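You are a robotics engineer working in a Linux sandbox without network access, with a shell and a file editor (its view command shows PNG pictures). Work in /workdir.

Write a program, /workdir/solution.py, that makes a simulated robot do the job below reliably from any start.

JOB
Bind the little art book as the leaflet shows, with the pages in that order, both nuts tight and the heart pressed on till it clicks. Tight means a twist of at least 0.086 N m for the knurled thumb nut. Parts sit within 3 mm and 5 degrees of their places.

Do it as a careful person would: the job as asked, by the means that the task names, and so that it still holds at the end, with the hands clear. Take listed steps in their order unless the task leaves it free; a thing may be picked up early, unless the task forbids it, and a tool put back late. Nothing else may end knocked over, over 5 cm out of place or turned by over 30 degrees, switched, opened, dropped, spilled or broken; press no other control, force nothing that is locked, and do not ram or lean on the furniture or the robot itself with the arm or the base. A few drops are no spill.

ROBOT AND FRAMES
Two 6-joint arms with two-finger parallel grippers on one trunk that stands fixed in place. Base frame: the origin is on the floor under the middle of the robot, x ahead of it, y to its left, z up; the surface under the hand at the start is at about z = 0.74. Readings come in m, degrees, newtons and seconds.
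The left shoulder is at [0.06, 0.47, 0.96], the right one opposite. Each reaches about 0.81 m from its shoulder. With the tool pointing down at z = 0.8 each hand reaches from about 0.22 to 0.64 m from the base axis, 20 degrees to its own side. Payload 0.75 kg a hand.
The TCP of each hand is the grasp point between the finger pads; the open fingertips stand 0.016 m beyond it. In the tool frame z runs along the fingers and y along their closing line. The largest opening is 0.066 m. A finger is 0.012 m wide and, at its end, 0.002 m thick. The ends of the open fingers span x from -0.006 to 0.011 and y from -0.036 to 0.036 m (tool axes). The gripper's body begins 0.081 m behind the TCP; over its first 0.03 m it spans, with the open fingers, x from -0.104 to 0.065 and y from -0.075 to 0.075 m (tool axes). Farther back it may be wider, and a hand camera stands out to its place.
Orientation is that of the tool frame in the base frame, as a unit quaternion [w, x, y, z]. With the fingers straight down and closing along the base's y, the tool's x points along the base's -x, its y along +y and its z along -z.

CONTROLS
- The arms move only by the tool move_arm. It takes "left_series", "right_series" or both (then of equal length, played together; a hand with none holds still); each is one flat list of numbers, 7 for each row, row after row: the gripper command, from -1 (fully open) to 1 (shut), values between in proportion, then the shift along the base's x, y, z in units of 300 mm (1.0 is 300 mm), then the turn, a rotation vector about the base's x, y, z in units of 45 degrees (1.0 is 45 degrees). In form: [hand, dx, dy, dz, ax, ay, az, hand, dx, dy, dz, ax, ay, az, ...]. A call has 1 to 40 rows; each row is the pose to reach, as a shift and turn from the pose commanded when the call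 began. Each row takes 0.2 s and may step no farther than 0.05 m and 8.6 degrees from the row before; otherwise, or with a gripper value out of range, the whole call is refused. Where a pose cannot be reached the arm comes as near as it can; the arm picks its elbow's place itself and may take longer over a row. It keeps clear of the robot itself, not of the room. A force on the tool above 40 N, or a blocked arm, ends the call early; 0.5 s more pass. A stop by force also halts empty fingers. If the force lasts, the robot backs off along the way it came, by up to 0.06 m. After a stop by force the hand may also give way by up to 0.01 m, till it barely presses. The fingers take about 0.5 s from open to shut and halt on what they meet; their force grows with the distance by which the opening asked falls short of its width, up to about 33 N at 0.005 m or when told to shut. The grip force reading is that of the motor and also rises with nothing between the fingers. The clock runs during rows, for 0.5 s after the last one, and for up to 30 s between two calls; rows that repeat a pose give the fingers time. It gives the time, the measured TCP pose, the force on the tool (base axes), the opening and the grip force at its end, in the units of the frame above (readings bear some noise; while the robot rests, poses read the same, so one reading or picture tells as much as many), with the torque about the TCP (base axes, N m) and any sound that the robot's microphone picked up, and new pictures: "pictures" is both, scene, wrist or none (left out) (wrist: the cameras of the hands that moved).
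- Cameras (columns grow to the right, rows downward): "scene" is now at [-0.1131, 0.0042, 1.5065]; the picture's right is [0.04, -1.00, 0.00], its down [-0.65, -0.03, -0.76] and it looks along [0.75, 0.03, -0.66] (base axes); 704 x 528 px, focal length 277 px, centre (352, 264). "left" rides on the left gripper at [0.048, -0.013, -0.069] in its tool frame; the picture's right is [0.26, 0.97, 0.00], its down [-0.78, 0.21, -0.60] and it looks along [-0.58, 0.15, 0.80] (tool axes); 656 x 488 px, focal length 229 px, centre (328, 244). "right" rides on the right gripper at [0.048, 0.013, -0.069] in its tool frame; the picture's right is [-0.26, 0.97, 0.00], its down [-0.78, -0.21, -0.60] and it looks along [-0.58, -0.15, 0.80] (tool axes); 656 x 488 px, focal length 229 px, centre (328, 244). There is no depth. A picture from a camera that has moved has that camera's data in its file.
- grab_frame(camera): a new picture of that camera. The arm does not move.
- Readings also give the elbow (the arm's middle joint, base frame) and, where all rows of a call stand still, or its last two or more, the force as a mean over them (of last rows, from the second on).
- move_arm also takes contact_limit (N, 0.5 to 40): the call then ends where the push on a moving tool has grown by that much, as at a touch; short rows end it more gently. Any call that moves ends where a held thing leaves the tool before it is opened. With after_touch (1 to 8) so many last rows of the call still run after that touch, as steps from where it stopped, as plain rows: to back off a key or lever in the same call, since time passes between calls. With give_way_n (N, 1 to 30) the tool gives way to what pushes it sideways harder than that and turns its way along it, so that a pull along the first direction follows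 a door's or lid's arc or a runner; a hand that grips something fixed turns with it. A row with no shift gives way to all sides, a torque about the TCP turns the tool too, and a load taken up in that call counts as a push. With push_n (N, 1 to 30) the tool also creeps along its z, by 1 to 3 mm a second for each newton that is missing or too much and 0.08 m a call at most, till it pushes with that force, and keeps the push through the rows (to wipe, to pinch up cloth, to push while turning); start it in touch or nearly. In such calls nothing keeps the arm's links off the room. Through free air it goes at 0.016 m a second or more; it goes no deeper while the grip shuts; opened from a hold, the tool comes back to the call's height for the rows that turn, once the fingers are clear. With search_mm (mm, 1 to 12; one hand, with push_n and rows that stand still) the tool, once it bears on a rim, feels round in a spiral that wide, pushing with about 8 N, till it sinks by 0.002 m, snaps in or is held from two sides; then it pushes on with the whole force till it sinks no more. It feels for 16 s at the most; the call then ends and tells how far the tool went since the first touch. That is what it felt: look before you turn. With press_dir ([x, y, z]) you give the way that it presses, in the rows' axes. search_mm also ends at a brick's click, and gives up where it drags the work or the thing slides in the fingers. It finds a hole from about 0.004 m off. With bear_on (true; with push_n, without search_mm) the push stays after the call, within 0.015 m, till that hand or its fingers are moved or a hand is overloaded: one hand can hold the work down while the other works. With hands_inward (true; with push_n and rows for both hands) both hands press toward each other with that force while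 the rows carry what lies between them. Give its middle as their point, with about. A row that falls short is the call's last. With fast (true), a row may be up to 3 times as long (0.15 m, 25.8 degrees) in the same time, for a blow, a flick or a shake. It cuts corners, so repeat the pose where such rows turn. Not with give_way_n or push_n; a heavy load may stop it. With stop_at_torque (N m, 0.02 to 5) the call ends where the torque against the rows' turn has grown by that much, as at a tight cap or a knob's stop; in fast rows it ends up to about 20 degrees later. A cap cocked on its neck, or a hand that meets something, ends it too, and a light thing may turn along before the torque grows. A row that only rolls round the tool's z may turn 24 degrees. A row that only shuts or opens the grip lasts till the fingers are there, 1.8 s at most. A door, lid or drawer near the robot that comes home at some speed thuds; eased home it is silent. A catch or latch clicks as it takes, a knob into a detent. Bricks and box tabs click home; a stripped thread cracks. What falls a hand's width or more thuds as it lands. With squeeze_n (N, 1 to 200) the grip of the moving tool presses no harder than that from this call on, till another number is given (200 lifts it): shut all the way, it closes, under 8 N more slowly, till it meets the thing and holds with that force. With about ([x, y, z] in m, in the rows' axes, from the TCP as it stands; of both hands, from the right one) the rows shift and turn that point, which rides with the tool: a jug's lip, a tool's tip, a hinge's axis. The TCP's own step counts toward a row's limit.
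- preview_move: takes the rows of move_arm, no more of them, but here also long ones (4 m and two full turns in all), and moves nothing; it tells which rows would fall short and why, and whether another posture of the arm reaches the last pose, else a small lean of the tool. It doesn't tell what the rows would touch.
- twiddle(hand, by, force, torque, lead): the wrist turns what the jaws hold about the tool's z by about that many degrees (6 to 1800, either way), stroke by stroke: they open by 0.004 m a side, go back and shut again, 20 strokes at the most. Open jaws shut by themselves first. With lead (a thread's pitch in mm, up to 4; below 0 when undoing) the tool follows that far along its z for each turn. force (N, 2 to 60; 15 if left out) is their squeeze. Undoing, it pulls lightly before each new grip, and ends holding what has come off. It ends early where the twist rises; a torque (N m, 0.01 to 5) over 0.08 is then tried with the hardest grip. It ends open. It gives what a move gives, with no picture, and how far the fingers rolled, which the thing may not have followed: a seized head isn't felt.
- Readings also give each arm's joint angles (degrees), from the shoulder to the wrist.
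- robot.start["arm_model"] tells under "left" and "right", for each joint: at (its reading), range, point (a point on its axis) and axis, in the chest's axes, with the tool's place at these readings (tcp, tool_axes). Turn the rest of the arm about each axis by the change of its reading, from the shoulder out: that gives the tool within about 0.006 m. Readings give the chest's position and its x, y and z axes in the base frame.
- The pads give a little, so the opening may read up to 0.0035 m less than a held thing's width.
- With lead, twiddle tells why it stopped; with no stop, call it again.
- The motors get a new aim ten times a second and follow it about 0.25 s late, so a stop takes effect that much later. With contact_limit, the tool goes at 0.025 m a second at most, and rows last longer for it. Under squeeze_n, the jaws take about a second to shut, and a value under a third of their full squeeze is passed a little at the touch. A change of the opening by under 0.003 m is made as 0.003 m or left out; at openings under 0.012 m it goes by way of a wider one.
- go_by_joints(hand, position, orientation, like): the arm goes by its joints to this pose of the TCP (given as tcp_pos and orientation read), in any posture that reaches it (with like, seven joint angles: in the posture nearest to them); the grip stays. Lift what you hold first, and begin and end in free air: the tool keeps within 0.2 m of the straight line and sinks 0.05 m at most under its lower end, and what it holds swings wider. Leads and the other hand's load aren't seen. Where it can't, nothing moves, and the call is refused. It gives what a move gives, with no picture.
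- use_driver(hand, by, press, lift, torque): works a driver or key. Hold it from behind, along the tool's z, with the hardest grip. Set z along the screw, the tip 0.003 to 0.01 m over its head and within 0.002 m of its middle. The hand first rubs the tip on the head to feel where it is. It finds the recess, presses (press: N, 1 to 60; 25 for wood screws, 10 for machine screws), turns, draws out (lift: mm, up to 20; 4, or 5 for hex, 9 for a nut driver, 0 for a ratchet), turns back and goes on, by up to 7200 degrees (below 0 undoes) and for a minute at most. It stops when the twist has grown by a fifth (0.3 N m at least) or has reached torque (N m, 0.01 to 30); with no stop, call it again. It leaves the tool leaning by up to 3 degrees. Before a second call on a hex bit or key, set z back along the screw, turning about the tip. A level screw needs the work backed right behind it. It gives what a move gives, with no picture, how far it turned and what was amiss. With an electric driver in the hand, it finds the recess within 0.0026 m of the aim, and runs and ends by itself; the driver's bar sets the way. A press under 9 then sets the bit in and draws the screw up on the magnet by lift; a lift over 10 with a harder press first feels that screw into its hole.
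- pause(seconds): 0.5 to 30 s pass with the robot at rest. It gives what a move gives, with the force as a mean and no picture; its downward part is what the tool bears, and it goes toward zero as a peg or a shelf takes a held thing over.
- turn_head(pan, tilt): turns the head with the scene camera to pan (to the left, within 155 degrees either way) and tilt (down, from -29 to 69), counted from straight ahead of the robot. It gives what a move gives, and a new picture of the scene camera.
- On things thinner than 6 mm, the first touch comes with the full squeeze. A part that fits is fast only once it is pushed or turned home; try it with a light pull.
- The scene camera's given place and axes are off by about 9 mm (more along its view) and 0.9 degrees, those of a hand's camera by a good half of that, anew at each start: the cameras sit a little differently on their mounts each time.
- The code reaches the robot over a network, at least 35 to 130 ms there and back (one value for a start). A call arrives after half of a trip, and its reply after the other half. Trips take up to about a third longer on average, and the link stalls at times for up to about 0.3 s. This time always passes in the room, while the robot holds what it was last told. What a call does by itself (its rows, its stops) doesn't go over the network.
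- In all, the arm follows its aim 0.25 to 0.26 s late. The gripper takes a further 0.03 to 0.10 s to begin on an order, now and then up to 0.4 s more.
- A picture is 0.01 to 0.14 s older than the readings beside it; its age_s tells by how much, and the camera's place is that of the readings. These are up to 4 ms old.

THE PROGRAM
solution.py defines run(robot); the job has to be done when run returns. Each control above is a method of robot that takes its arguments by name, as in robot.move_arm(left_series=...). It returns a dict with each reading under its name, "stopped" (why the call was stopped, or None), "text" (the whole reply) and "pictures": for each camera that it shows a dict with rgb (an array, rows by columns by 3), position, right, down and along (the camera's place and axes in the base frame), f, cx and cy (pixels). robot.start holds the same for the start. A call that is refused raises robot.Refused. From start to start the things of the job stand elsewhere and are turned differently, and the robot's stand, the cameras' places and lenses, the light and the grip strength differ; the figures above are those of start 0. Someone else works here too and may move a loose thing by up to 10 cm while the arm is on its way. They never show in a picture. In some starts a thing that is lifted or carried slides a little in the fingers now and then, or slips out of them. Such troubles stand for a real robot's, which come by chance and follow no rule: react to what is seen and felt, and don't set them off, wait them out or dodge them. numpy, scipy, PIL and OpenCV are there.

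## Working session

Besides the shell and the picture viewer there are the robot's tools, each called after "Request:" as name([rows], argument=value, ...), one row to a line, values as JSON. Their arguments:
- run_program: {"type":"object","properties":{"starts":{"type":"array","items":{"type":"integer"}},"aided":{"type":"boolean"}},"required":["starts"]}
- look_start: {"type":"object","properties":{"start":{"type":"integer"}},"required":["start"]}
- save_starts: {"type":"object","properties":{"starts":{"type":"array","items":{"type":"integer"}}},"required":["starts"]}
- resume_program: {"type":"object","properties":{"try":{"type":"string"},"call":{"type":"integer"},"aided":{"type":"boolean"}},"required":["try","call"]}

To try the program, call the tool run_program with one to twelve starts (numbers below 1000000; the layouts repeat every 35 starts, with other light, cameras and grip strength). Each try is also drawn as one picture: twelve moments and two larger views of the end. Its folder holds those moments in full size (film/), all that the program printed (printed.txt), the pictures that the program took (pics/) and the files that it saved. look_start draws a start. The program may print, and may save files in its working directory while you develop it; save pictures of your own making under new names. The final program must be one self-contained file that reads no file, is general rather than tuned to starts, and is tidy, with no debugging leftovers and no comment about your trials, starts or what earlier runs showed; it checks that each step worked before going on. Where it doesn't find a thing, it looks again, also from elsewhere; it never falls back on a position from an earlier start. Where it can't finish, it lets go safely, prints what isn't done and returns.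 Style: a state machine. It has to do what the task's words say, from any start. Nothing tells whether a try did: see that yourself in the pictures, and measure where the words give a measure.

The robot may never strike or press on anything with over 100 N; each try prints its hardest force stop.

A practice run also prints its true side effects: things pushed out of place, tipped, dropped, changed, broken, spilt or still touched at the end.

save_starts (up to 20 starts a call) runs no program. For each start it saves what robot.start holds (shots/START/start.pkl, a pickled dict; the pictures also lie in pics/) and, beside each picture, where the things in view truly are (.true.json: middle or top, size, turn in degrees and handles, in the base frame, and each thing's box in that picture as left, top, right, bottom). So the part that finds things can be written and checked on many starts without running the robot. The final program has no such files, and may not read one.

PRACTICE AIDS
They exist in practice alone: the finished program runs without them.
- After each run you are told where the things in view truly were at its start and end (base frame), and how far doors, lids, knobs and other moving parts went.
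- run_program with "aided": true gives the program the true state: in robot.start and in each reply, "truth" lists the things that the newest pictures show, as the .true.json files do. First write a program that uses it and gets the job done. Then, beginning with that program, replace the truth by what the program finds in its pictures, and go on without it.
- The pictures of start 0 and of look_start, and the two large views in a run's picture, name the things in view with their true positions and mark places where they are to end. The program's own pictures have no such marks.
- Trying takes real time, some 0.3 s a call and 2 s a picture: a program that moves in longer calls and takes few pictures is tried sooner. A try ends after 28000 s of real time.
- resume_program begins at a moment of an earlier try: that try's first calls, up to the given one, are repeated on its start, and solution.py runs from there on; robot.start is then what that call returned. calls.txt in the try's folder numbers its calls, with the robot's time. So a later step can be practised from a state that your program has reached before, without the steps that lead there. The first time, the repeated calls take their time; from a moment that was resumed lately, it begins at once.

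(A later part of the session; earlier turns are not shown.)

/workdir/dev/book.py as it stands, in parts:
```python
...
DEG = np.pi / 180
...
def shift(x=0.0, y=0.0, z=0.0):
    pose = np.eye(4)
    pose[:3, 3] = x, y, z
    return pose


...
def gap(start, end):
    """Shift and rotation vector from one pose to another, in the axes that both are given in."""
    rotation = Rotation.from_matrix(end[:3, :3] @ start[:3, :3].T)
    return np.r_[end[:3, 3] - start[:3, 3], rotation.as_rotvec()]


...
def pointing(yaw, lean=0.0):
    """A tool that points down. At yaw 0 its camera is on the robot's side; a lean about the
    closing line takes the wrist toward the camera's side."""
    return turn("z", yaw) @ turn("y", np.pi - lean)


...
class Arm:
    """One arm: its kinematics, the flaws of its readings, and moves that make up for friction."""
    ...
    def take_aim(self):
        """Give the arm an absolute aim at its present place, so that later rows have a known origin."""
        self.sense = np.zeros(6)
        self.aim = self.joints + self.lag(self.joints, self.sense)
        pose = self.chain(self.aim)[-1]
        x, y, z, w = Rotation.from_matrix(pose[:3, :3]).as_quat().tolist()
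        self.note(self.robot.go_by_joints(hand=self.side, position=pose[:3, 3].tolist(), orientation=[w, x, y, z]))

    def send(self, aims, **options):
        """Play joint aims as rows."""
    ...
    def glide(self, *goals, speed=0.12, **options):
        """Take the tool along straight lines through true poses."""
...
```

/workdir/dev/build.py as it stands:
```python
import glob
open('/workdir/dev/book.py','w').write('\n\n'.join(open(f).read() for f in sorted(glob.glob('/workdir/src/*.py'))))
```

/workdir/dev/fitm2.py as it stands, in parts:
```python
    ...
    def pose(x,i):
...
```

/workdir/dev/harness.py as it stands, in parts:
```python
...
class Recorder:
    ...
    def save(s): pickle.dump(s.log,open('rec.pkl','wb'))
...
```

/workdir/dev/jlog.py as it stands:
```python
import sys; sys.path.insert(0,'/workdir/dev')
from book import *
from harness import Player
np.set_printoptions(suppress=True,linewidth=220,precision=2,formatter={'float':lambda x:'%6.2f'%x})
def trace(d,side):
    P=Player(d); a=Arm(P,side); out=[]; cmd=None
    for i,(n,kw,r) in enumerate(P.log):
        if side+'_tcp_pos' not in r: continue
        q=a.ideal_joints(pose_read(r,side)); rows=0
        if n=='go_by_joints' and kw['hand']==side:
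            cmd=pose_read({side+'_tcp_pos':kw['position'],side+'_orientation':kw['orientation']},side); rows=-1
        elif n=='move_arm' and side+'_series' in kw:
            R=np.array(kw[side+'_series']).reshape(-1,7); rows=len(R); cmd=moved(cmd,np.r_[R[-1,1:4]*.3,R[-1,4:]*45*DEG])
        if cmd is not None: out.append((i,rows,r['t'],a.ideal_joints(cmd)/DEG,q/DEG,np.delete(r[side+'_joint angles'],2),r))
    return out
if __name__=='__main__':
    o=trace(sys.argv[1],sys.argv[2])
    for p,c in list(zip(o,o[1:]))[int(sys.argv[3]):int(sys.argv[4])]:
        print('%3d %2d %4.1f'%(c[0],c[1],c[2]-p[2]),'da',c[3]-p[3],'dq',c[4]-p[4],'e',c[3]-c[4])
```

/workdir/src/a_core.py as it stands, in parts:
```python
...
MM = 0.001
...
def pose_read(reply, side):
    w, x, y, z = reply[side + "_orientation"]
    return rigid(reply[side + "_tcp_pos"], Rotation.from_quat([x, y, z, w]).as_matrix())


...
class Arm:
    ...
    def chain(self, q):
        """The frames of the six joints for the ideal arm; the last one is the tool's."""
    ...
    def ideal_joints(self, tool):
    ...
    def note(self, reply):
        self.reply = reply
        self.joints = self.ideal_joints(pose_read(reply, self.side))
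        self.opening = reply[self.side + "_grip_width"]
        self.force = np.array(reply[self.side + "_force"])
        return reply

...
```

```bash
cd /workdir && python3 - <<'E'
import sys; sys.path.insert(0,'dev')
from jlog import *
o=trace('runs/009_start7','left')[3:]
q0=o[0][4]; a0=o[0][3]; P0=pose_read(o[0][6],'left')
for blk in (0,1,4,5,6,12,18,23):
    print('block',('J2 .6','J2 .15','J6 .3','J5 .6','J1 .6')[blk//6],(1,2,4,8,16,32)[blk%6])
    for c in o[1+6*blk:7+6*blk]:
        g=gap(P0,pose_read(c[6],'left')); print('  q',c[4]-q0,'tcp',g[:3]*1000,g[3:]/DEG)
E
```

```text
block J2 .6 1
  q [  0.03   0.04  -0.11   0.31   0.13  -0.23] tcp [ -0.50  -1.00   0.40] [ -0.18   0.14  -0.11]
  q [  0.03   0.03  -0.12  -0.10   0.58  -0.10] tcp [ -1.50   0.30  -0.10] [  0.24   0.33  -0.40]
  q [ -0.05  -0.02   0.04  -0.05   0.26  -0.21] tcp [ -0.60   0.80  -0.20] [  0.14   0.11  -0.27]
  q [  0.04   0.03  -0.09  -0.43   0.06   0.37] tcp [  0.30   0.30  -0.20] [  0.24  -0.08   0.02]
  q [  0.05   0.04   0.03  -0.18   0.19   0.37] tcp [ -1.00   0.50  -0.80] [  0.24   0.27   0.11]
  q [  0.02   0.05   0.05   0.04   0.23   0.10] tcp [ -1.20   0.40  -0.80] [  0.14   0.33   0.01]
block J2 .6 2
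  q [  0.04   0.05   0.02  -0.24   0.12   0.06] tcp [ -0.60   0.50  -0.80] [  0.24   0.04  -0.18]
  q [  0.04   0.07  -0.02  -0.33   0.21   0.30] tcp [ -0.60   0.70  -0.90] [  0.32   0.16  -0.03]
  q [  0.03   0.08  -0.03  -0.11   0.54   0.04] tcp [ -1.80   0.70  -0.90] [  0.32   0.44  -0.26]
  q [ -0.02   0.12  -0.11  -0.20   0.66   0.25] tcp [ -1.50   1.00  -1.00] [  0.40   0.55  -0.12]
  q [  0.02   0.16  -0.21  -0.16   0.25   0.19] tcp [  0.00  -0.20  -0.50] [  0.16   0.16  -0.03]
  q [  0.04   0.13  -0.13  -0.24   0.05   0.22] tcp [  0.20  -0.10  -0.60] [  0.16   0.00   0.00]
block J2 .6 16
  q [ -0.01   0.16  -0.12  -0.06   0.42   0.11] tcp [ -0.90   0.40  -1.00] [  0.24   0.40  -0.09]
  q [ -0.02   0.15  -0.03   0.19   0.46  -0.41] tcp [ -1.60   0.40  -1.20] [  0.16   0.41  -0.42]
  q [ -0.02   0.14  -0.08   0.23   0.01  -0.28] tcp [  0.10  -0.50  -0.50] [ -0.10   0.06  -0.10]
  q [ -0.04   0.20  -0.17   0.06   0.61  -0.13] tcp [ -1.30   0.40  -1.10] [  0.24   0.52  -0.28]
  q [  0.01   0.13  -0.07   0.27  -0.15  -0.14] tcp [  0.30  -0.90  -0.40] [ -0.18   0.02   0.08]
  q [ -0.07   0.19  -0.14   0.01   0.72  -0.11] tcp [ -1.50   0.90  -1.20] [  0.32   0.60  -0.30]
block J2 .6 32
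  q [ -0.03   0.20  -0.22   0.20   0.07  -0.24] tcp [  0.50  -0.80  -0.40] [ -0.10   0.06  -0.10]
  q [ -0.05   0.22  -0.17   0.03   0.75  -0.26] tcp [ -1.60   0.70  -1.30] [  0.32   0.56  -0.46]
  q [ -0.01   0.12   0.12   0.31  -0.18  -0.23] tcp [ -0.30  -0.10  -1.20] [ -0.10   0.10   0.06]
  q [ -0.05   0.17  -0.02   0.13   0.52  -0.22] tcp [ -1.60   0.80  -1.50] [  0.24   0.52  -0.28]
  q [ -0.04   0.17  -0.10  -0.08  -0.08  -0.09] tcp [  0.80   0.00  -0.90] [  0.06  -0.10  -0.06]
  q [ -0.03   0.21  -0.23   0.00   0.40  -0.03] tcp [ -0.30  -0.10  -0.70] [  0.14   0.30  -0.15]
block J2 .15 1
  q [ -0.07   0.20  -0.19   0.25   0.32  -0.27] tcp [ -0.20  -0.30  -0.60] [ -0.02   0.30  -0.15]
  q [ -0.07   0.20  -0.19   0.25   0.32  -0.27] tcp [ -0.20  -0.30  -0.60] [ -0.02   0.30  -0.15]
  q [ -0.07   0.19  -0.20   0.25   0.33  -0.26] tcp [ -0.20  -0.30  -0.50] [ -0.02   0.30  -0.15]
  q [ -0.07   0.19  -0.20   0.25   0.33  -0.26] tcp [ -0.20  -0.30  -0.50] [ -0.02   0.30  -0.15]
  q [ -0.01   0.17  -0.22   0.05   0.30  -0.05] tcp [ -0.20  -0.40  -0.40] [  0.06   0.22  -0.13]
  q [ -0.06   0.18  -0.21   0.22   0.37  -0.30] tcp [ -0.30  -0.30  -0.40] [  0.00   0.28  -0.23]
block J6 .3 1
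  q [ -0.02  -0.07  -0.12   0.10  -0.02  -0.22] tcp [  0.70  -0.70   1.30] [ -0.19  -0.19  -0.12]
  q [ -0.03  -0.07  -0.09   0.11  -0.03  -0.25] tcp [  0.70  -0.60   1.20] [ -0.19  -0.19  -0.12]
  q [ -0.03  -0.07  -0.09   0.11  -0.03  -0.25] tcp [  0.70  -0.60   1.20] [ -0.19  -0.19  -0.12]
  q [ -0.02  -0.08  -0.08   0.11  -0.04  -0.25] tcp [  0.60  -0.60   1.20] [ -0.19  -0.19  -0.12]
  q [ -0.02  -0.08  -0.08   0.11  -0.04  -0.25] tcp [  0.60  -0.60   1.20] [ -0.19  -0.19  -0.12]
  q [ -0.02  -0.08  -0.08   0.11  -0.04  -0.25] tcp [  0.60  -0.60   1.20] [ -0.19  -0.19  -0.12]
block J5 .6 1
  q [  0.02  -0.18  -0.17  -0.11   0.83   0.16] tcp [ -1.70   0.20   1.80] [  0.16   0.44  -0.26]
  q [  0.02  -0.16  -0.21  -0.11   0.84   0.17] tcp [ -1.60   0.10   1.80] [  0.16   0.44  -0.26]
  q [  0.04  -0.19  -0.10  -0.14   0.49   0.29] tcp [ -1.00   0.00   1.70] [  0.08   0.24  -0.05]
  q [ -0.00  -0.14  -0.18   0.05   0.58   0.05] tcp [ -0.90  -0.30   1.80] [ -0.02   0.30  -0.15]
  q [  0.02  -0.15  -0.18  -0.35   0.63   0.28] tcp [ -0.80   0.40   1.50] [  0.24   0.20  -0.21]
  q [  0.06  -0.19  -0.12  -0.45   0.45   0.34] tcp [ -0.60   0.40   1.50] [  0.24   0.04  -0.18]
block J5 .6 32
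  q [ -0.00  -0.13  -0.23  -0.06   0.71   0.24] tcp [ -1.00  -0.10   1.80] [  0.08   0.40  -0.09]
  q [ -0.02  -0.13  -0.13   0.07   0.50   0.15] tcp [ -0.80  -0.10   1.50] [ -0.02   0.33   0.01]
  q [ -0.02  -0.15   0.03   0.21   0.28  -0.01] tcp [ -0.90   0.00   1.10] [ -0.10   0.25   0.03]
  q [  0.03  -0.24   0.13   0.14   0.35   0.10] tcp [ -1.70   0.30   1.20] [ -0.02   0.33   0.01]
  q [  0.04  -0.23   0.07   0.03   0.28   0.02] tcp [ -1.20   0.10   1.40] [ -0.02   0.14  -0.11]
  q [  0.01  -0.21   0.04   0.13   0.45  -0.05] tcp [ -1.50   0.20   1.40] [ -0.02   0.30  -0.15]
```

```bash
cd /workdir && python3 - <<'E'
import re
s=open('src/a_core.py').read()
s=s.replace('''        self.reply = reply
        self.joints = self.ideal_joints(pose_read(reply, self.side))
''','''        """Take in a reply. Joint angles and tool pose are both rounded, so they are fitted together."""
        self.reply = reply
        q = np.delete(reply[self.side + "_joint angles"], 2) * DEG
        here, rounding = self.chain(q)[-1], np.array([0.1 * MM] * 3 + [0.115 * DEG] * 3)
        slopes = np.array([gap(here, self.chain(q + 1e-4 * unit)[-1]) / 1e-4 / rounding for unit in np.eye(6)]).T
        miss = gap(here, pose_read(reply, self.side)) / rounding
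        self.joints = q + np.linalg.solve(slopes.T @ slopes + np.eye(6) / (0.1 * DEG) ** 2, slopes.T @ miss)
''')
open('src/a_core.py','w').write(s)
s=open('dev/jlog.py').read()
s=s.replace("q=a.ideal_joints(pose_read(r,side)); rows=0","a.note(r); q=a.joints; rows=0")
open('dev/jlog.py','w').write(s)
E
python3 dev/build.py; python3 - <<'E'
import sys; sys.path.insert(0,'/workdir/dev')
from jlog import *
o=trace('/workdir/runs/009_start7','left')[3:]
q0=o[0][4]; a0=o[0][3]; P0=pose_read(o[0][6],'left')
for blk in (0,2,5,6,16,18,20,23,24):
    print('block',('J2 .6','J2 .15','J6 .3','J5 .6','J1 .6')[blk//6],(1,2,4,8,16,32)[blk%6])
    for c in o[1+6*blk:7+6*blk]:
        g=gap(P0,pose_read(c[6],'left')); print('  q',c[4]-q0,'tcp',g[:3]*1000,c[5],c[6]['left_elbow'])
E
```

```text
block J2 .6 1
  q [  0.02   0.01  -0.02   0.44   0.01  -0.32] tcp [ -0.50  -1.00   0.40] [ 43.50  22.30 103.50  28.70  40.10 113.50] [0.1829, 0.3541, 1.215]
  q [  0.01  -0.00  -0.01   0.08   0.44  -0.29] tcp [ -1.50   0.30  -0.10] [ 43.40  22.30 103.50  28.30  40.50 113.50] [0.1829, 0.3541, 1.215]
  q [ -0.02  -0.03   0.03  -0.14   0.23  -0.05] tcp [ -0.60   0.80  -0.20] [ 43.40  22.30 103.50  28.10  40.30 113.80] [0.1829, 0.3541, 1.215]
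  q [  0.01   0.02  -0.03  -0.24  -0.01   0.19] tcp [  0.30   0.30  -0.20] [ 43.40  22.30 103.50  28.00  40.10 114.00] [0.1829, 0.3541, 1.215]
  q [  0.00   0.07   0.01  -0.03   0.27   0.21] tcp [ -1.00   0.50  -0.80] [ 43.40  22.40 103.50  28.20  40.40 114.00] [0.1829, 0.3541, 1.215]
  q [  0.00   0.07   0.02   0.07   0.29   0.09] tcp [ -1.20   0.40  -0.80] [ 43.40  22.40 103.50  28.30  40.40 113.90] [0.1829, 0.3541, 1.215]
block J2 .6 4
  q [ -0.00   0.09  -0.06   0.07   0.22  -0.03] tcp [ -0.60   0.00  -0.50] [ 43.40  22.40 103.50  28.30  40.30 113.80] [0.1829, 0.3541, 1.215]
  q [ -0.02   0.09  -0.04   0.18   0.38  -0.22] tcp [ -1.20   0.20  -0.60] [ 43.40  22.40 103.50  28.40  40.50 113.60] [0.1829, 0.3541, 1.215]
  q [ -0.02   0.12  -0.11   0.08   0.12  -0.24] tcp [  0.00  -0.20  -0.40] [ 43.40  22.40 103.40  28.30  40.20 113.60] [0.1829, 0.3541, 1.215]
  q [ -0.03   0.11  -0.08  -0.14   0.01   0.18] tcp [  0.50   0.20  -0.60] [ 43.40  22.40 103.40  28.10  40.10 114.00] [0.1829, 0.3541, 1.215]
  q [ -0.02   0.11  -0.11   0.16   0.20  -0.00] tcp [ -0.30  -0.30  -0.30] [ 43.40  22.40 103.40  28.40  40.30 113.80] [0.1829, 0.3541, 1.215]
  q [ -0.02   0.12  -0.02   0.28   0.10  -0.17] tcp [ -0.50  -0.20  -0.70] [ 43.40  22.40 103.50  28.50  40.20 113.60] [0.1829, 0.3541, 1.215]
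block J2 .6 32
  q [ -0.02   0.16  -0.12   0.25  -0.08  -0.24] tcp [  0.50  -0.80  -0.40] [ 43.40  22.40 103.40  28.50  40.00 113.60] [0.1828, 0.353, 1.2151]
  q [ -0.05   0.20  -0.13   0.05   0.69  -0.23] tcp [ -1.60   0.70  -1.30] [ 43.40  22.50 103.40  28.30  40.80 113.60] [0.1828, 0.353, 1.2151]
  q [ -0.04   0.13   0.10   0.38  -0.14  -0.30] tcp [ -0.30  -0.10  -1.20] [ 43.40  22.40 103.60  28.60  40.00 113.50] [0.1831, 0.3539, 1.2149]
  q [ -0.03   0.16  -0.01   0.08   0.49  -0.13] tcp [ -1.60   0.80  -1.50] [ 43.40  22.40 103.50  28.30  40.60 113.70] [0.1831, 0.3539, 1.2149]
  q [ -0.04   0.15  -0.06  -0.03  -0.14  -0.12] tcp [  0.80   0.00  -0.90] [ 43.40  22.40 103.50  28.20  40.00 113.70] [0.1831, 0.3539, 1.2149]
  q [ -0.04   0.15  -0.09   0.18   0.19  -0.20] tcp [ -0.30  -0.10  -0.70] [ 43.40  22.40 103.50  28.40  40.30 113.60] [0.1829, 0.3532, 1.2151]
block J2 .15 1
  q [ -0.05   0.15  -0.10   0.27   0.17  -0.23] tcp [ -0.20  -0.30  -0.60] [ 43.40  22.40 103.50  28.50  40.30 113.60] [0.1829, 0.3532, 1.2151]
  q [ -0.05   0.15  -0.10   0.27   0.17  -0.23] tcp [ -0.20  -0.30  -0.60] [ 43.40  22.40 103.50  28.50  40.30 113.60] [0.1829, 0.3532, 1.2151]
  q [ -0.05   0.15  -0.12   0.26   0.21  -0.23] tcp [ -0.20  -0.30  -0.50] [ 43.40  22.40 103.40  28.50  40.30 113.60] [0.183, 0.3541, 1.215]
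  q [ -0.05   0.15  -0.12   0.26   0.21  -0.23] tcp [ -0.20  -0.30  -0.50] [ 43.40  22.40 103.40  28.50  40.30 113.60] [0.183, 0.3541, 1.215]
  q [ -0.04   0.13  -0.10   0.27   0.16  -0.29] tcp [ -0.20  -0.40  -0.40] [ 43.40  22.40 103.50  28.50  40.30 113.50] [0.183, 0.3541, 1.215]
  q [ -0.04   0.12  -0.09   0.28   0.19  -0.32] tcp [ -0.30  -0.30  -0.40] [ 43.40  22.40 103.50  28.50  40.30 113.50] [0.183, 0.3541, 1.215]
block J6 .3 16
  q [ -0.04  -0.15   0.09   0.32  -0.09  -0.14] tcp [  0.10  -0.30   1.10] [ 43.40  22.10 103.60  28.60  40.00 113.70] [0.1822, 0.3549, 1.2161]
  q [ -0.05  -0.16   0.09   0.32  -0.09  -0.14] tcp [  0.10  -0.30   1.20] [ 43.40  22.10 103.60  28.60  40.00 113.70] [0.1822, 0.3549, 1.2161]
  q [ -0.03  -0.21   0.18   0.36  -0.24  -0.13] tcp [  0.10  -0.30   1.20] [ 43.40  22.10 103.70  28.60  39.90 113.70] [0.1822, 0.3549, 1.2161]
  q [ -0.05  -0.18   0.12   0.37  -0.13  -0.15] tcp [  0.10  -0.30   1.20] [ 43.40  22.10 103.70  28.60  40.00 113.70] [0.1822, 0.3549, 1.2161]
  q [ -0.05  -0.18   0.12   0.36  -0.03  -0.14] tcp [ -0.20  -0.20   1.20] [ 43.40  22.10 103.70  28.60  40.10 113.70] [0.1822, 0.3549, 1.2161]
  q [ -0.02  -0.20   0.09  -0.13   0.07   0.19] tcp [ -0.10   0.60   1.00] [ 43.40  22.10 103.60  28.10  40.20 114.00] [0.1822, 0.3549, 1.2161]
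block J5 .6 1
  q [  0.04  -0.20  -0.15  -0.14   0.78   0.26] tcp [ -1.70   0.20   1.80] [ 43.50  22.10 103.40  28.10  40.90 114.10] [0.1819, 0.3538, 1.216]
  q [  0.04  -0.18  -0.17  -0.14   0.77   0.26] tcp [ -1.60   0.10   1.80] [ 43.50  22.10 103.40  28.10  40.90 114.10] [0.1819, 0.3538, 1.216]
  q [  0.03  -0.18  -0.13  -0.13   0.54   0.29] tcp [ -1.00   0.00   1.70] [ 43.50  22.10 103.40  28.10  40.70 114.10] [0.1819, 0.3538, 1.216]
  q [  0.03  -0.17  -0.14  -0.02   0.49   0.17] tcp [ -0.90  -0.30   1.80] [ 43.50  22.10 103.40  28.20  40.60 114.00] [0.1819, 0.3538, 1.216]
  q [  0.03  -0.18  -0.11  -0.33   0.52   0.29] tcp [ -0.80   0.40   1.50] [ 43.50  22.10 103.40  27.90  40.60 114.10] [0.1819, 0.3538, 1.216]
  q [  0.03  -0.18  -0.11  -0.36   0.46   0.28] tcp [ -0.60   0.40   1.50] [ 43.50  22.10 103.40  27.90  40.60 114.10] [0.1819, 0.3538, 1.216]
block J5 .6 4
  q [  0.03  -0.21  -0.06  -0.07   0.50   0.27] tcp [ -1.20   0.10   1.70] [ 43.50  22.10 103.50  28.20  40.60 114.10] [0.1819, 0.3538, 1.216]
  q [  0.04  -0.20  -0.07   0.03   0.39   0.18] tcp [ -0.90  -0.30   1.80] [ 43.50  22.10 103.50  28.30  40.50 114.00] [0.1819, 0.3538, 1.216]
  q [  0.02  -0.20  -0.05  -0.11   0.41   0.09] tcp [ -0.80   0.20   1.60] [ 43.50  22.10 103.50  28.10  40.50 113.90] [0.1819, 0.3538, 1.216]
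  q [  0.03  -0.20  -0.06  -0.25   0.44   0.37] tcp [ -0.80   0.40   1.50] [ 43.50  22.10 103.50  28.00  40.60 114.20] [0.1819, 0.3538, 1.216]
  q [  0.06  -0.25   0.00   0.05   0.82  -0.01] tcp [ -2.70   0.40   1.60] [ 43.50  22.10 103.50  28.30  40.90 113.80] [0.1819, 0.3538, 1.216]
  q [  0.02  -0.19  -0.09   0.08   0.30   0.07] tcp [ -0.50  -0.50   1.90] [ 43.50  22.10 103.50  28.30  40.40 113.90] [0.1819, 0.3538, 1.216]
block J5 .6 32
  q [  0.01  -0.17  -0.15  -0.02   0.59   0.20] tcp [ -1.00  -0.10   1.80] [ 43.50  22.10 103.40  28.20  40.70 114.00] [0.1819, 0.3538, 1.216]
  q [  0.01  -0.17  -0.07   0.02   0.39   0.21] tcp [ -0.80  -0.10   1.50] [ 43.50  22.10 103.50  28.20  40.50 114.00] [0.1819, 0.3538, 1.216]
  q [  0.01  -0.19   0.11   0.20   0.14   0.01] tcp [ -0.90   0.00   1.10] [ 43.50  22.10 103.60  28.40  40.20 113.80] [0.1819, 0.3538, 1.216]
  q [  0.01  -0.22   0.11   0.20   0.40   0.02] tcp [ -1.70   0.30   1.20] [ 43.40  22.10 103.60  28.40  40.50 113.80] [0.1819, 0.3538, 1.216]
  q [  0.02  -0.23   0.08   0.13   0.28  -0.03] tcp [ -1.20   0.10   1.40] [ 43.50  22.10 103.60  28.40  40.40 113.80] [0.1819, 0.3538, 1.216]
  q [ -0.00  -0.23   0.07   0.19   0.41  -0.10] tcp [ -1.50   0.20   1.40] [ 43.40  22.10 103.60  28.40  40.50 113.70] [0.1819, 0.3538, 1.216]
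block J1 .6 1
  q [  0.14  -0.21   0.04   0.16   0.42  -0.10] tcp [ -2.30  -0.60   1.40] [ 43.60  22.10 103.50  28.40  40.50 113.70] [0.1819, 0.3538, 1.216]
  q [  0.20  -0.21   0.02   0.17   0.41  -0.08] tcp [ -2.60  -1.00   1.50] [ 43.70  22.10 103.50  28.40  40.50 113.70] [0.1819, 0.3538, 1.216]
  q [  0.29  -0.18  -0.01   0.18   0.17  -0.07] tcp [ -2.30  -1.90   1.60] [ 43.70  22.10 103.50  28.40  40.30 113.70] [0.1809, 0.354, 1.2162]
  q [  0.29  -0.15  -0.06  -0.23   0.39   0.18] tcp [ -2.40  -1.00   1.10] [ 43.70  22.10 103.50  28.00  40.50 114.00] [0.1809, 0.354, 1.2162]
  q [  0.33  -0.16  -0.05  -0.22   0.24   0.18] tcp [ -2.30  -1.40   1.20] [ 43.80  22.10 103.50  28.00  40.40 114.00] [0.1809, 0.354, 1.2162]
  q [  0.33  -0.17  -0.05  -0.22   0.25   0.18] tcp [ -2.20  -1.40   1.30] [ 43.80  22.10 103.50  28.00  40.40 114.00] [0.1809, 0.354, 1.2162]
```

```bash
cd /workdir && python3 dev/jlog.py runs/008_start7 left 21 62 | sed 's/  */ /g'
```

```text
 23 16 3.9 da [ 8.76 2.90 -7.92 -5.58 1.60 14.33] dq [ 8.73 2.20 -8.11 -5.35 1.82 14.10] e [ 0.10 -0.54 -0.64 0.29 -0.28 0.15]
 24 8 2.2 da [ 2.74 9.04 -9.55 -1.28 -0.35 3.33] dq [ 2.50 9.02 -9.88 -1.03 -0.54 3.50] e [ 0.35 -0.52 -0.31 0.04 -0.09 -0.02]
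 25 2 1.1 da [ 0.19 -1.19 -0.00 -0.00 -0.08 -0.06] dq [ 0.17 0.04 0.03 0.33 -0.15 -0.29] e [ 0.37 -1.75 -0.34 -0.29 -0.01 0.21]
 26 2 1.0 da [ 0.04 -0.19 -0.00 0.10 0.00 0.33] dq [ 0.41 -0.40 0.18 -0.32 -0.33 0.38] e [ 0.00 -1.54 -0.51 0.13 0.32 0.16]
 27 2 1.1 da [ -0.42 1.14 0.03 0.00 0.00 -0.21] dq [ -0.19 0.05 0.08 0.43 0.22 -0.30] e [ -0.23 -0.44 -0.57 -0.29 0.09 0.24]
 28 2 1.0 da [ -0.17 0.05 0.00 -0.27 -0.28 -0.06] dq [ -0.09 0.12 -0.00 -0.61 -0.42 0.09] e [ -0.31 -0.51 -0.56 0.04 0.23 0.09]
 29 2 1.1 da [ -0.08 0.06 -0.50 -0.00 0.34 0.24] dq [ -0.09 0.00 -0.03 -0.11 0.41 0.13] e [ -0.31 -0.45 -1.03 0.15 0.16 0.20]
 30 2 1.0 da [ 0.00 0.00 -0.14 -0.10 -0.00 0.16] dq [ -0.02 0.00 -0.35 -0.02 0.31 -0.02] e [ -0.29 -0.45 -0.83 0.06 -0.15 0.39]
 31 2 1.1 da [ 0.00 0.09 0.00 0.16 -0.00 -0.16] dq [ -0.03 0.01 -0.03 0.05 0.02 0.02] e [ -0.26 -0.37 -0.80 0.18 -0.17 0.21]
 32 2 1.0 da [ 0.00 0.11 -0.00 0.18 0.04 0.05] dq [ -0.03 0.05 -0.03 0.18 -0.20 -0.01] e [ -0.23 -0.31 -0.77 0.18 0.07 0.27]
 33 2 1.1 da [ 0.00 0.07 0.00 0.08 0.30 0.03] dq [ -0.01 0.01 0.00 0.20 -0.04 -0.00] e [ -0.22 -0.25 -0.78 0.07 0.40 0.31]
 34 2 1.0 da [ 0.00 0.07 0.00 0.05 0.35 -0.00] dq [ -0.00 0.08 0.03 -0.21 0.80 0.42] e [ -0.21 -0.26 -0.81 0.34 -0.06 -0.11]
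 35 3 1.3 da [ 0.42 0.83 0.69 0.51 -1.50 -0.90] dq [ -0.02 0.87 -0.01 0.51 -1.30 -0.51] e [ 0.23 -0.31 -0.10 0.34 -0.25 -0.50]
 36 7 2.0 da [ 0.00 5.19 1.24 5.00 -5.49 -6.06] dq [ 0.02 5.02 1.13 4.82 -5.40 -6.08] e [ 0.21 -0.13 0.01 0.51 -0.34 -0.48]
 37 3 1.3 da [ -0.00 -7.39 -1.72 -5.41 6.30 6.71] dq [ 0.09 -5.75 -1.23 -5.30 6.29 6.68] e [ 0.11 -1.77 -0.48 0.41 -0.34 -0.45]
 38 20 4.7 da [ -5.52 -3.99 4.11 0.62 3.42 -5.18] dq [ -5.73 -5.58 4.67 0.77 3.30 -5.92] e [ 0.32 -0.18 -1.04 0.26 -0.21 0.28]
 39 8 2.2 da [ 2.95 8.97 -10.34 -1.66 0.05 4.45] dq [ 3.18 9.20 -10.95 -1.72 0.18 4.91] e [ 0.09 -0.41 -0.43 0.32 -0.35 -0.19]
 40 2 1.1 da [ 0.00 -1.35 0.00 -0.30 -0.32 -0.02] dq [ 0.01 -0.08 -0.00 -0.36 -0.65 0.03] e [ 0.08 -1.68 -0.42 0.39 -0.02 -0.23]
 41 2 1.1 da [ 0.00 -0.16 0.23 0.09 0.00 -0.28] dq [ 0.02 -0.10 -0.01 0.09 0.19 -0.12] e [ 0.07 -1.74 -0.19 0.39 -0.21 -0.39]
 42 2 1.0 da [ -0.00 -0.03 0.15 0.00 -0.07 -0.00] dq [ -0.02 -0.03 0.01 0.31 0.10 -0.39] e [ 0.08 -1.74 -0.05 0.07 -0.38 -0.01]
 43 2 1.1 da [ -0.00 0.00 0.14 0.08 -0.16 0.35] dq [ 0.02 -0.13 0.36 0.21 -0.40 0.00] e [ 0.06 -1.61 -0.26 -0.05 -0.14 0.34]
 44 2 1.0 da [ 0.00 0.00 0.05 -0.32 -0.15 0.13] dq [ -0.02 -0.04 0.05 -0.71 0.14 0.37] e [ 0.08 -1.57 -0.26 0.33 -0.42 0.10]
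 45 2 1.1 da [ 0.00 1.26 -0.00 0.34 -0.28 -0.44] dq [ 0.03 0.07 0.00 0.61 -0.53 -0.25] e [ 0.05 -0.38 -0.26 0.07 -0.17 -0.09]
 46 2 1.0 da [ 0.00 0.00 0.00 -0.16 0.33 -0.03] dq [ 0.00 0.02 0.01 0.10 0.01 -0.25] e [ 0.05 -0.40 -0.27 -0.19 0.15 0.13]
 47 2 1.0 da [ 0.00 0.11 -0.76 -0.66 0.71 0.64] dq [ 0.01 0.17 -0.07 -0.63 0.73 0.31] e [ 0.04 -0.46 -0.96 -0.22 0.13 0.46]
 48 2 1.1 da [ -0.00 -0.00 -0.44 -0.16 0.19 0.53] dq [ -0.01 0.08 -0.61 -0.27 0.57 0.52] e [ 0.05 -0.54 -0.80 -0.11 -0.25 0.47]
 49 2 1.0 da [ 0.00 0.00 0.00 0.00 -0.13 0.14] dq [ 0.01 0.00 -0.04 -0.01 -0.40 0.07] e [ 0.04 -0.54 -0.76 -0.10 0.02 0.54]
 50 4 1.5 da [ -0.41 0.74 1.20 1.69 -1.28 -1.84] dq [ -0.03 0.44 0.79 1.21 -1.43 -0.98] e [ -0.34 -0.25 -0.35 0.38 0.17 -0.32]
 51 7 2.0 da [ -0.00 4.97 1.21 3.99 -5.15 -5.09] dq [ -0.02 5.05 1.09 3.98 -5.00 -4.91] e [ -0.32 -0.32 -0.23 0.40 0.02 -0.51]
 52 4 1.5 da [ 0.00 -6.88 -1.98 -4.95 6.15 6.18] dq [ 0.01 -5.53 -1.23 -4.67 5.91 5.79] e [ -0.33 -1.67 -0.98 0.11 0.27 -0.11]
 53 22 5.0 da [ 6.63 -1.36 -0.31 -3.25 0.16 8.96] dq [ 6.04 -2.94 -0.05 -3.21 0.51 8.60] e [ 0.25 -0.09 -1.25 0.08 -0.08 0.24]
 54 8 2.2 da [ 1.80 9.71 -12.11 -1.48 2.05 3.43] dq [ 1.84 10.08 -13.11 -1.83 2.17 4.19] e [ 0.21 -0.45 -0.24 0.43 -0.20 -0.51]
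 55 2 1.1 da [ 0.10 0.00 -0.00 0.16 -0.00 -0.57] dq [ 0.13 0.30 -0.04 0.34 -0.01 -0.60] e [ 0.18 -0.75 -0.20 0.26 -0.19 -0.49]
 56 2 1.1 da [ 0.00 -1.32 0.16 -0.44 -0.16 0.76] dq [ 0.08 -0.06 0.02 -0.18 -0.04 0.02] e [ 0.09 -2.00 -0.06 -0.00 -0.32 0.25]
 57 2 1.0 da [ 0.00 -0.35 0.20 -0.34 -0.27 0.26] dq [ 0.03 -0.51 0.18 -0.62 -0.44 0.70] e [ 0.06 -1.84 -0.04 0.27 -0.14 -0.20]
 58 2 1.0 da [ 0.00 -0.00 0.37 0.22 -0.31 -0.64] dq [ 0.01 -0.01 0.19 0.09 -0.07 -0.32] e [ 0.05 -1.83 0.14 0.40 -0.39 -0.53]
 59 2 1.1 da [ 0.00 1.16 0.00 0.12 -0.01 -0.15] dq [ -0.01 0.00 0.34 0.36 -0.10 -0.52] e [ 0.06 -0.67 -0.20 0.16 -0.29 -0.16]
 60 2 1.0 da [ 0.00 0.06 -0.92 -0.22 0.00 0.55] dq [ -0.00 -0.00 0.01 -0.09 -0.50 0.21] e [ 0.06 -0.61 -1.13 0.03 0.21 0.19]
 61 2 1.1 da [ 0.00 0.18 -0.58 -0.25 0.67 0.34] dq [ 0.00 0.02 -0.69 -0.19 1.00 0.30] e [ 0.05 -0.45 -1.03 -0.03 -0.12 0.22]
 62 2 1.0 da [ -0.00 0.20 0.00 -0.13 0.05 0.12] dq [ 0.01 0.07 -0.03 0.01 0.01 0.01] e [ 0.04 -0.32 -0.99 -0.16 -0.08 0.33]
 63 2 1.1 da [ 0.00 0.14 -0.00 -0.20 0.07 0.18] dq [ -0.00 0.18 -0.04 -0.38 -0.00 -0.02] e [ 0.05 -0.36 -0.95 0.02 -0.01 0.53]
```

```bash
cd /workdir && cat > solution.py <<'E'
import sys; sys.path.insert(0,'/workdir/dev')
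from book import *
from harness import Recorder
def go(a,aim):
    a.aim=aim; pose=a.chain(aim)[-1]; x,y,z,w=Rotation.from_matrix(pose[:3,:3]).as_quat().tolist()
    a.note(a.robot.go_by_joints(hand=a.side,position=pose[:3,3].tolist(),orientation=[w,x,y,z]))
def run(robot):
    robot=Recorder(robot)
    try:
        a=Arm(robot,'left'); a.take_aim(); s=a.sign
        a.glide(shift(0.33,s*.2,1.0)@pointing(s*90*DEG,0))
        a.glide(shift(0.36,.1,0.88)@pointing(s*90*DEG,-25*DEG)); a.take_aim(); base=a.aim.copy()
        for f in (lambda x:a.send([x]),lambda x:go(a,x)):
          for j,amp,alt in((4,0.1,0),(4,0.3,0),(3,0.2,0),(0,0.1,0),(1,0.6,1)):
            go(a,base)
            for k in range(14):
                d=np.zeros(6); d[j]=amp*DEG*(-1 if alt and k%2 else 1)
                f(a.aim+d)
    finally: robot.save()
E
```

```text
(no output)
```

Request:
run_program(starts=[7])

```text
start 7: the program ran to its end; ended at 136 s after 154 calls; force stops 0; side effects: none; picture: runs/010_start7/film.png
truly, at the start (base frame, m): back cover middle [0.375, 0.269, 0.777], turned -82.0 degrees; painted page middle [0.388, 0.425, 0.756], turned -90.0 degrees; spacer strip middle [0.237, -0.066, 0.755], turned -92.0 degrees; painted page middle [0.292, 0.572, 0.756], turned -94.0 degrees; spacer strip middle [0.283, -0.068, 0.755], turned -92.0 degrees; painted page middle [0.379, 0.075, 0.756], turned -90.0 degrees; spacer strip middle [0.329, -0.069, 0.755], turned -92.0 degrees; painted page middle [0.492, 0.567, 0.756], turned -94.0 degrees; spacer strip middle [0.375, -0.07, 0.755], turned -92.0 degrees; painted page middle [0.279, 0.078, 0.756], turned -90.0 degrees; spacer strip middle [0.421, -0.071, 0.755], turned -92.0 degrees; painted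 page middle [0.288, 0.428, 0.756], turned -94.0 degrees; spacer strip middle [0.467, -0.072, 0.755], turned -92.0 degrees; painted page middle [0.392, 0.57, 0.756], turned -90.0 degrees; spacer strip middle [0.513, -0.074, 0.755], turned -92.0 degrees; front cover middle [0.479, 0.072, 0.757], turned -92.0 degrees
truly, at the end (base frame, m): back cover middle [0.375, 0.269, 0.777], turned -82.0 degrees; painted page middle [0.388, 0.425, 0.756], turned -90.0 degrees; spacer strip middle [0.237, -0.066, 0.755], turned -92.0 degrees; painted page middle [0.292, 0.572, 0.756], turned -94.0 degrees; spacer strip middle [0.283, -0.068, 0.755], turned -92.0 degrees; painted page middle [0.379, 0.075, 0.756], turned -90.0 degrees; spacer strip middle [0.329, -0.069, 0.755], turned -92.0 degrees; painted page middle [0.492, 0.567, 0.756], turned -94.0 degrees; spacer strip middle [0.375, -0.07, 0.755], turned -92.0 degrees; painted page middle [0.279, 0.078, 0.756], turned -90.0 degrees; spacer strip middle [0.421, -0.071, 0.755], turned -92.0 degrees; painted page middle [0.288, 0.428, 0.756], turned -94.0 degrees; spacer strip middle [0.467, -0.072, 0.755], turned -92.0 degrees; painted page middle [0.392, 0.57, 0.756], turned -90.0 degrees; spacer strip middle [0.513, -0.074, 0.755], turned -92.0 degrees; front cover middle [0.479, 0.072, 0.757], turned -92.0 degrees
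```

```bash
cd /workdir && python3 - <<'E'
import sys; sys.path.insert(0,'dev')
from jlog import *
import glob
o=trace(sorted(glob.glob('runs/*_start7'))[-1],'left')[4:]
for b in range(10):
    B=o[15*b:15*b+15]; Q=np.array([c[4]-B[0][4] for c in B[1:]]); print(('rows','joints')[b//5],('J5 .1','J5 .3','J4 .2','J1 .1','J2 +-.6')[b%5],'dt %.2f'%((B[-1][2]-B[0][2])/14))
    for j in range(6): print('   J%d'%(j+1),' '.join('%4d'%round(x*100) for x in Q[:,j]))
E
```

```text
rows J5 .1 dt 0.84
   J1    1    0    0    0    1    1    1    1    0    1    1   -1    0   -1
   J2    1    0   -1   -2   -2   -3   -4   -3   -3   -3   -6   -5   -7   -8
   J3   -1    0    0    3    5    5    4    0   -1   -2   -3   -4   -2   -1
   J4    0    0    0   11   13   13   14   14   13   14   11   15   13   12
   J5   -1    0    1  -14   58   52   52   58   58   58  132  120  109  110
   J6    0    0    0    2   -5   -5   -5   -5   -5   -5   -7   -3   -3   -4
rows J5 .3 dt 0.86
   J1    3    2    3    3    5    3    2    3    4    2    3    4    2    3
   J2    2    2    2   -1   -1    2    0    2    3    1   -1   -1    0    0
   J3   -1   -2   -1    2    0   -2    2   -3   -5   -2    2   -1   -4   -5
   J4    2    4    4    7    9   15   17   18   -7  -15  -14  -13  -15  -15
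   J5  -22   10   11   59   98   89  131  179  186  237  288  289  338  336
   J6   -1    1    1    1    4    2    0    2   11   13   11   11   12   12
rows J4 .2 dt 0.85
   J1    1    0    1   -1   -1    2    4    1    0   -1    3    3    2    0
   J2   -1   -1    1    2   -1   -2    0    1   -2   -3   -2   -3   -5   -2
   J3    1    1    0   -4   -1   -3   -3   -4   -2   -3   -8   -8   -3  -11
   J4    7    8   48   50   48   78  104  109  156  155  198  198  197  235
   J5  -63  -62  -30  -31  -42   -8  -57  -63  -58  -47  -17  -17  -34   -7
   J6  -23  -23  -30  -12    0   -1    5    2  -12  -11  -11  -11   18   17
rows J1 .1 dt 0.84
   J1    0   -1   -1   13   26   39   53   61   80  100  106  122  122  128
   J2    1    1    2    1    1    1    0    0    0    3    0    0   -1   -1
   J3    1    1   -1   -1    0    2    3    2    2   -4   -1   -2   -1    1
   J4  -17   -2   -2    0   -2   -2  -21  -42  -42  -47  -54  -53  -52  -51
   J5   24   24   23   19    3    3   24   29   32   30   24   20   22   14
   J6   -4  -42  -42  -40  -39  -38  -39  -30  -23   -2    9   26    7    9
rows J2 +-.6 dt 0.85
   J1   -6  -12   -9   -7   -9  -10  -11  -13  -10  -15  -15  -14  -14  -15
   J2    7    8    7   10   11   12   15   29   28   30   30   31   27   30
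   J3    5    3    6    4    3    1    0   -2   -2   -6   -5   -5   -2   -5
   J4   55   20    0  -15   -7    0   13   -9   32   27    5   -7  -27    2
   J5   -6   34    5   32   47   23    2   48    7   36   17   21   24   33
   J6  -45  -17   -7   -7   -8   -6   -8   12  -37  -35  -16   -7  -17   -8
joints J5 .1 dt 0.85
   J1    1   -1   -1   -1   -2   -2   -5   -5   -6   -5   -6   -6   -7   -7
   J2   -3   -3   -3   -4   -5   -5   -6   -6   -7   -7   -8   -7   -8  -10
   J3    4    2    3    2    4    5    5    5    4    3    4    2    3   12
   J4   -3    2    2    2    2    2    8    8    8    8    8    8    7    8
   J5  -10    2    0    0    1    1   79   79   79   80   80   86   87   71
   J6    0   -7   -7   -7   -7   -7   -7   -7   -7   -7   -7   -7   -7   -8
joints J5 .3 dt 0.86
   J1    2    3   -4   -3    1    0   -1   -2   -4   -4   -5   -2   -2   -3
   J2    0    0    1   -1    0   -1   -1    1   -2   -2   -3   -3   -3   -6
   J3   -4   -2   -2    1   -5   -6   -2   -5   -5   -7   -6   -6   -6   -6
   J4    2   50   19   17   20   20   21   21   20   20   20   23   23   25
   J5  -21    6   48   47  117  118  179  184  251  257  251  312  312  378
   J6   -1  -21  -22  -15  -21  -21  -21  -21  -22  -22  -22  -20  -20  -19
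joints J4 .2 dt 0.84
   J1   -1   -3   -1   -1   -3   -4   -4   -4   -3   -5   -1   -1   -1   -1
   J2    1    4    2    3   -1   -2   -3   -3   -4   -4    0   -1   -3   -3
   J3   -3   -6   -6   -6   -3   -3   -5   -5   -1    0   -5   -5   -5   -6
   J4    3    2   91   91   92  120  131  131  163  168  205  205  241  243
   J5  -11  -13  -33  -40  -61  -59  -58  -58  -60  -60  -61  -60  -59  -57
   J6    2    1  -22  -22   -6  -10   -9   -9   -8  -11   -8   -8    2   -2
joints J1 .1 dt 0.84
   J1   -1   -1   -1   19   27   38   51   64   67   83   84  109  113  117
   J2    0    0   -3   -5   -5   -1   -1   -2   -1   -2   -1   -2   -2   -2
   J3   -4   -4    2    3    2    2   -4   -4   -5   -9  -11  -11  -12  -12
   J4  -32  -32  -31  -74  -75  -76  -84  -83  -82  -82  -83  -84  -80  -84
   J5  -10  -10  -21   21   21   17   15   14   15   14   17   13    8    9
   J6    1    1   12   18   18   28   47   58   56   56   57   58   61   57
joints J2 +-.6 dt 0.85
   J1   -2   -7  -14  -17  -16  -15  -16  -15  -15  -16  -17  -17  -19  -19
   J2    2    1   -2    0    5   11   15   18   18   19   17   19   24   25
   J3   -2    0    6    6   -2    7    3    2   -1   -2   -2   -3    1    0
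   J4   22   32   71   58   51   47   31    6   48   48   25   12   37   40
   J5   -8  -12  -35    0  -35   -9  -29   -2   16    9  -14   -3   17   17
   J6   -7  -46  -54  -55  -55  -57  -45   -9  -50  -50  -33  -30  -42  -49
```

```bash
cd /workdir && cat > solution.py <<'E'
import sys; sys.path.insert(0,'/workdir/dev')
from book import *
from harness import Recorder
def run(robot):
    robot=Recorder(robot)
    try:
        a=Arm(robot,'left'); a.take_aim(); s=a.sign
        a.glide(shift(0.33,s*.2,1.0)@pointing(s*90*DEG,0))
        a.glide(shift(0.36,.1,0.90)@pointing(s*90*DEG,-25*DEG)); a.take_aim()
        def tr(d): a.note(robot.move_arm(left_series=[-1,*(np.array(d)/300).tolist(),0,0,0]))
        for pre,d,alt in(((0,0,0),(0,0,4.5),1),((0,0,0),(4.5,0,0),1),((10,0,0),(.3,0,0),0),((0,10,0),(0,.3,0),0),((0,0,-15),(0,0,-.3),0),((0,0,-1),(0,0,-2),0),((-10,0,0),(-1,0,0),0)):
            tr(pre)
            for k in range(20): tr(np.array(d)*(-1 if alt and k%2 else 1))
    finally: robot.save()
E
```

```text
(no output)
```

Request:
run_program(starts=[7])

```text
start 7: the program ran to its end; ended at 133 s after 151 calls; force stops 0; side effects: none; picture: runs/011_start7/film.png
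truly, at the start (base frame, m): back cover middle [0.375, 0.269, 0.777], turned -82.0 degrees; painted page middle [0.388, 0.425, 0.756], turned -90.0 degrees; spacer strip middle [0.237, -0.066, 0.755], turned -92.0 degrees; painted page middle [0.292, 0.572, 0.756], turned -94.0 degrees; spacer strip middle [0.283, -0.068, 0.755], turned -92.0 degrees; painted page middle [0.379, 0.075, 0.756], turned -90.0 degrees; spacer strip middle [0.329, -0.069, 0.755], turned -92.0 degrees; painted page middle [0.492, 0.567, 0.756], turned -94.0 degrees; spacer strip middle [0.375, -0.07, 0.755], turned -92.0 degrees; painted page middle [0.279, 0.078, 0.756], turned -90.0 degrees; spacer strip middle [0.421, -0.071, 0.755], turned -92.0 degrees; painted page middle [0.288, 0.428, 0.756], turned -94.0 degrees; spacer strip middle [0.467, -0.072, 0.755], turned -92.0 degrees; painted page middle [0.392, 0.57, 0.756], turned -90.0 degrees; spacer strip middle [0.513, -0.074, 0.755], turned -92.0 degrees; front cover middle [0.479, 0.072, 0.757], turned -92.0 degrees
truly, at the end (base frame, m): back cover middle [0.375, 0.269, 0.777], turned -82.0 degrees; painted page middle [0.388, 0.425, 0.756], turned -90.0 degrees; spacer strip middle [0.237, -0.066, 0.755], turned -92.0 degrees; painted page middle [0.292, 0.572, 0.756], turned -94.0 degrees; spacer strip middle [0.283, -0.068, 0.755], turned -92.0 degrees; painted page middle [0.379, 0.075, 0.756], turned -90.0 degrees; spacer strip middle [0.329, -0.069, 0.755], turned -92.0 degrees; painted page middle [0.492, 0.567, 0.756], turned -94.0 degrees; spacer strip middle [0.375, -0.07, 0.755], turned -92.0 degrees; painted page middle [0.279, 0.078, 0.756], turned -90.0 degrees; spacer strip middle [0.421, -0.071, 0.755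], turned -92.0 degrees; painted page middle [0.288, 0.428, 0.756], turned -94.0 degrees; spacer strip middle [0.467, -0.072, 0.755], turned -92.0 degrees; painted page middle [0.392, 0.57, 0.756], turned -90.0 degrees; spacer strip middle [0.513, -0.074, 0.755], turned -92.0 degrees; front cover middle [0.479, 0.072, 0.757], turned -92.0 degrees
```

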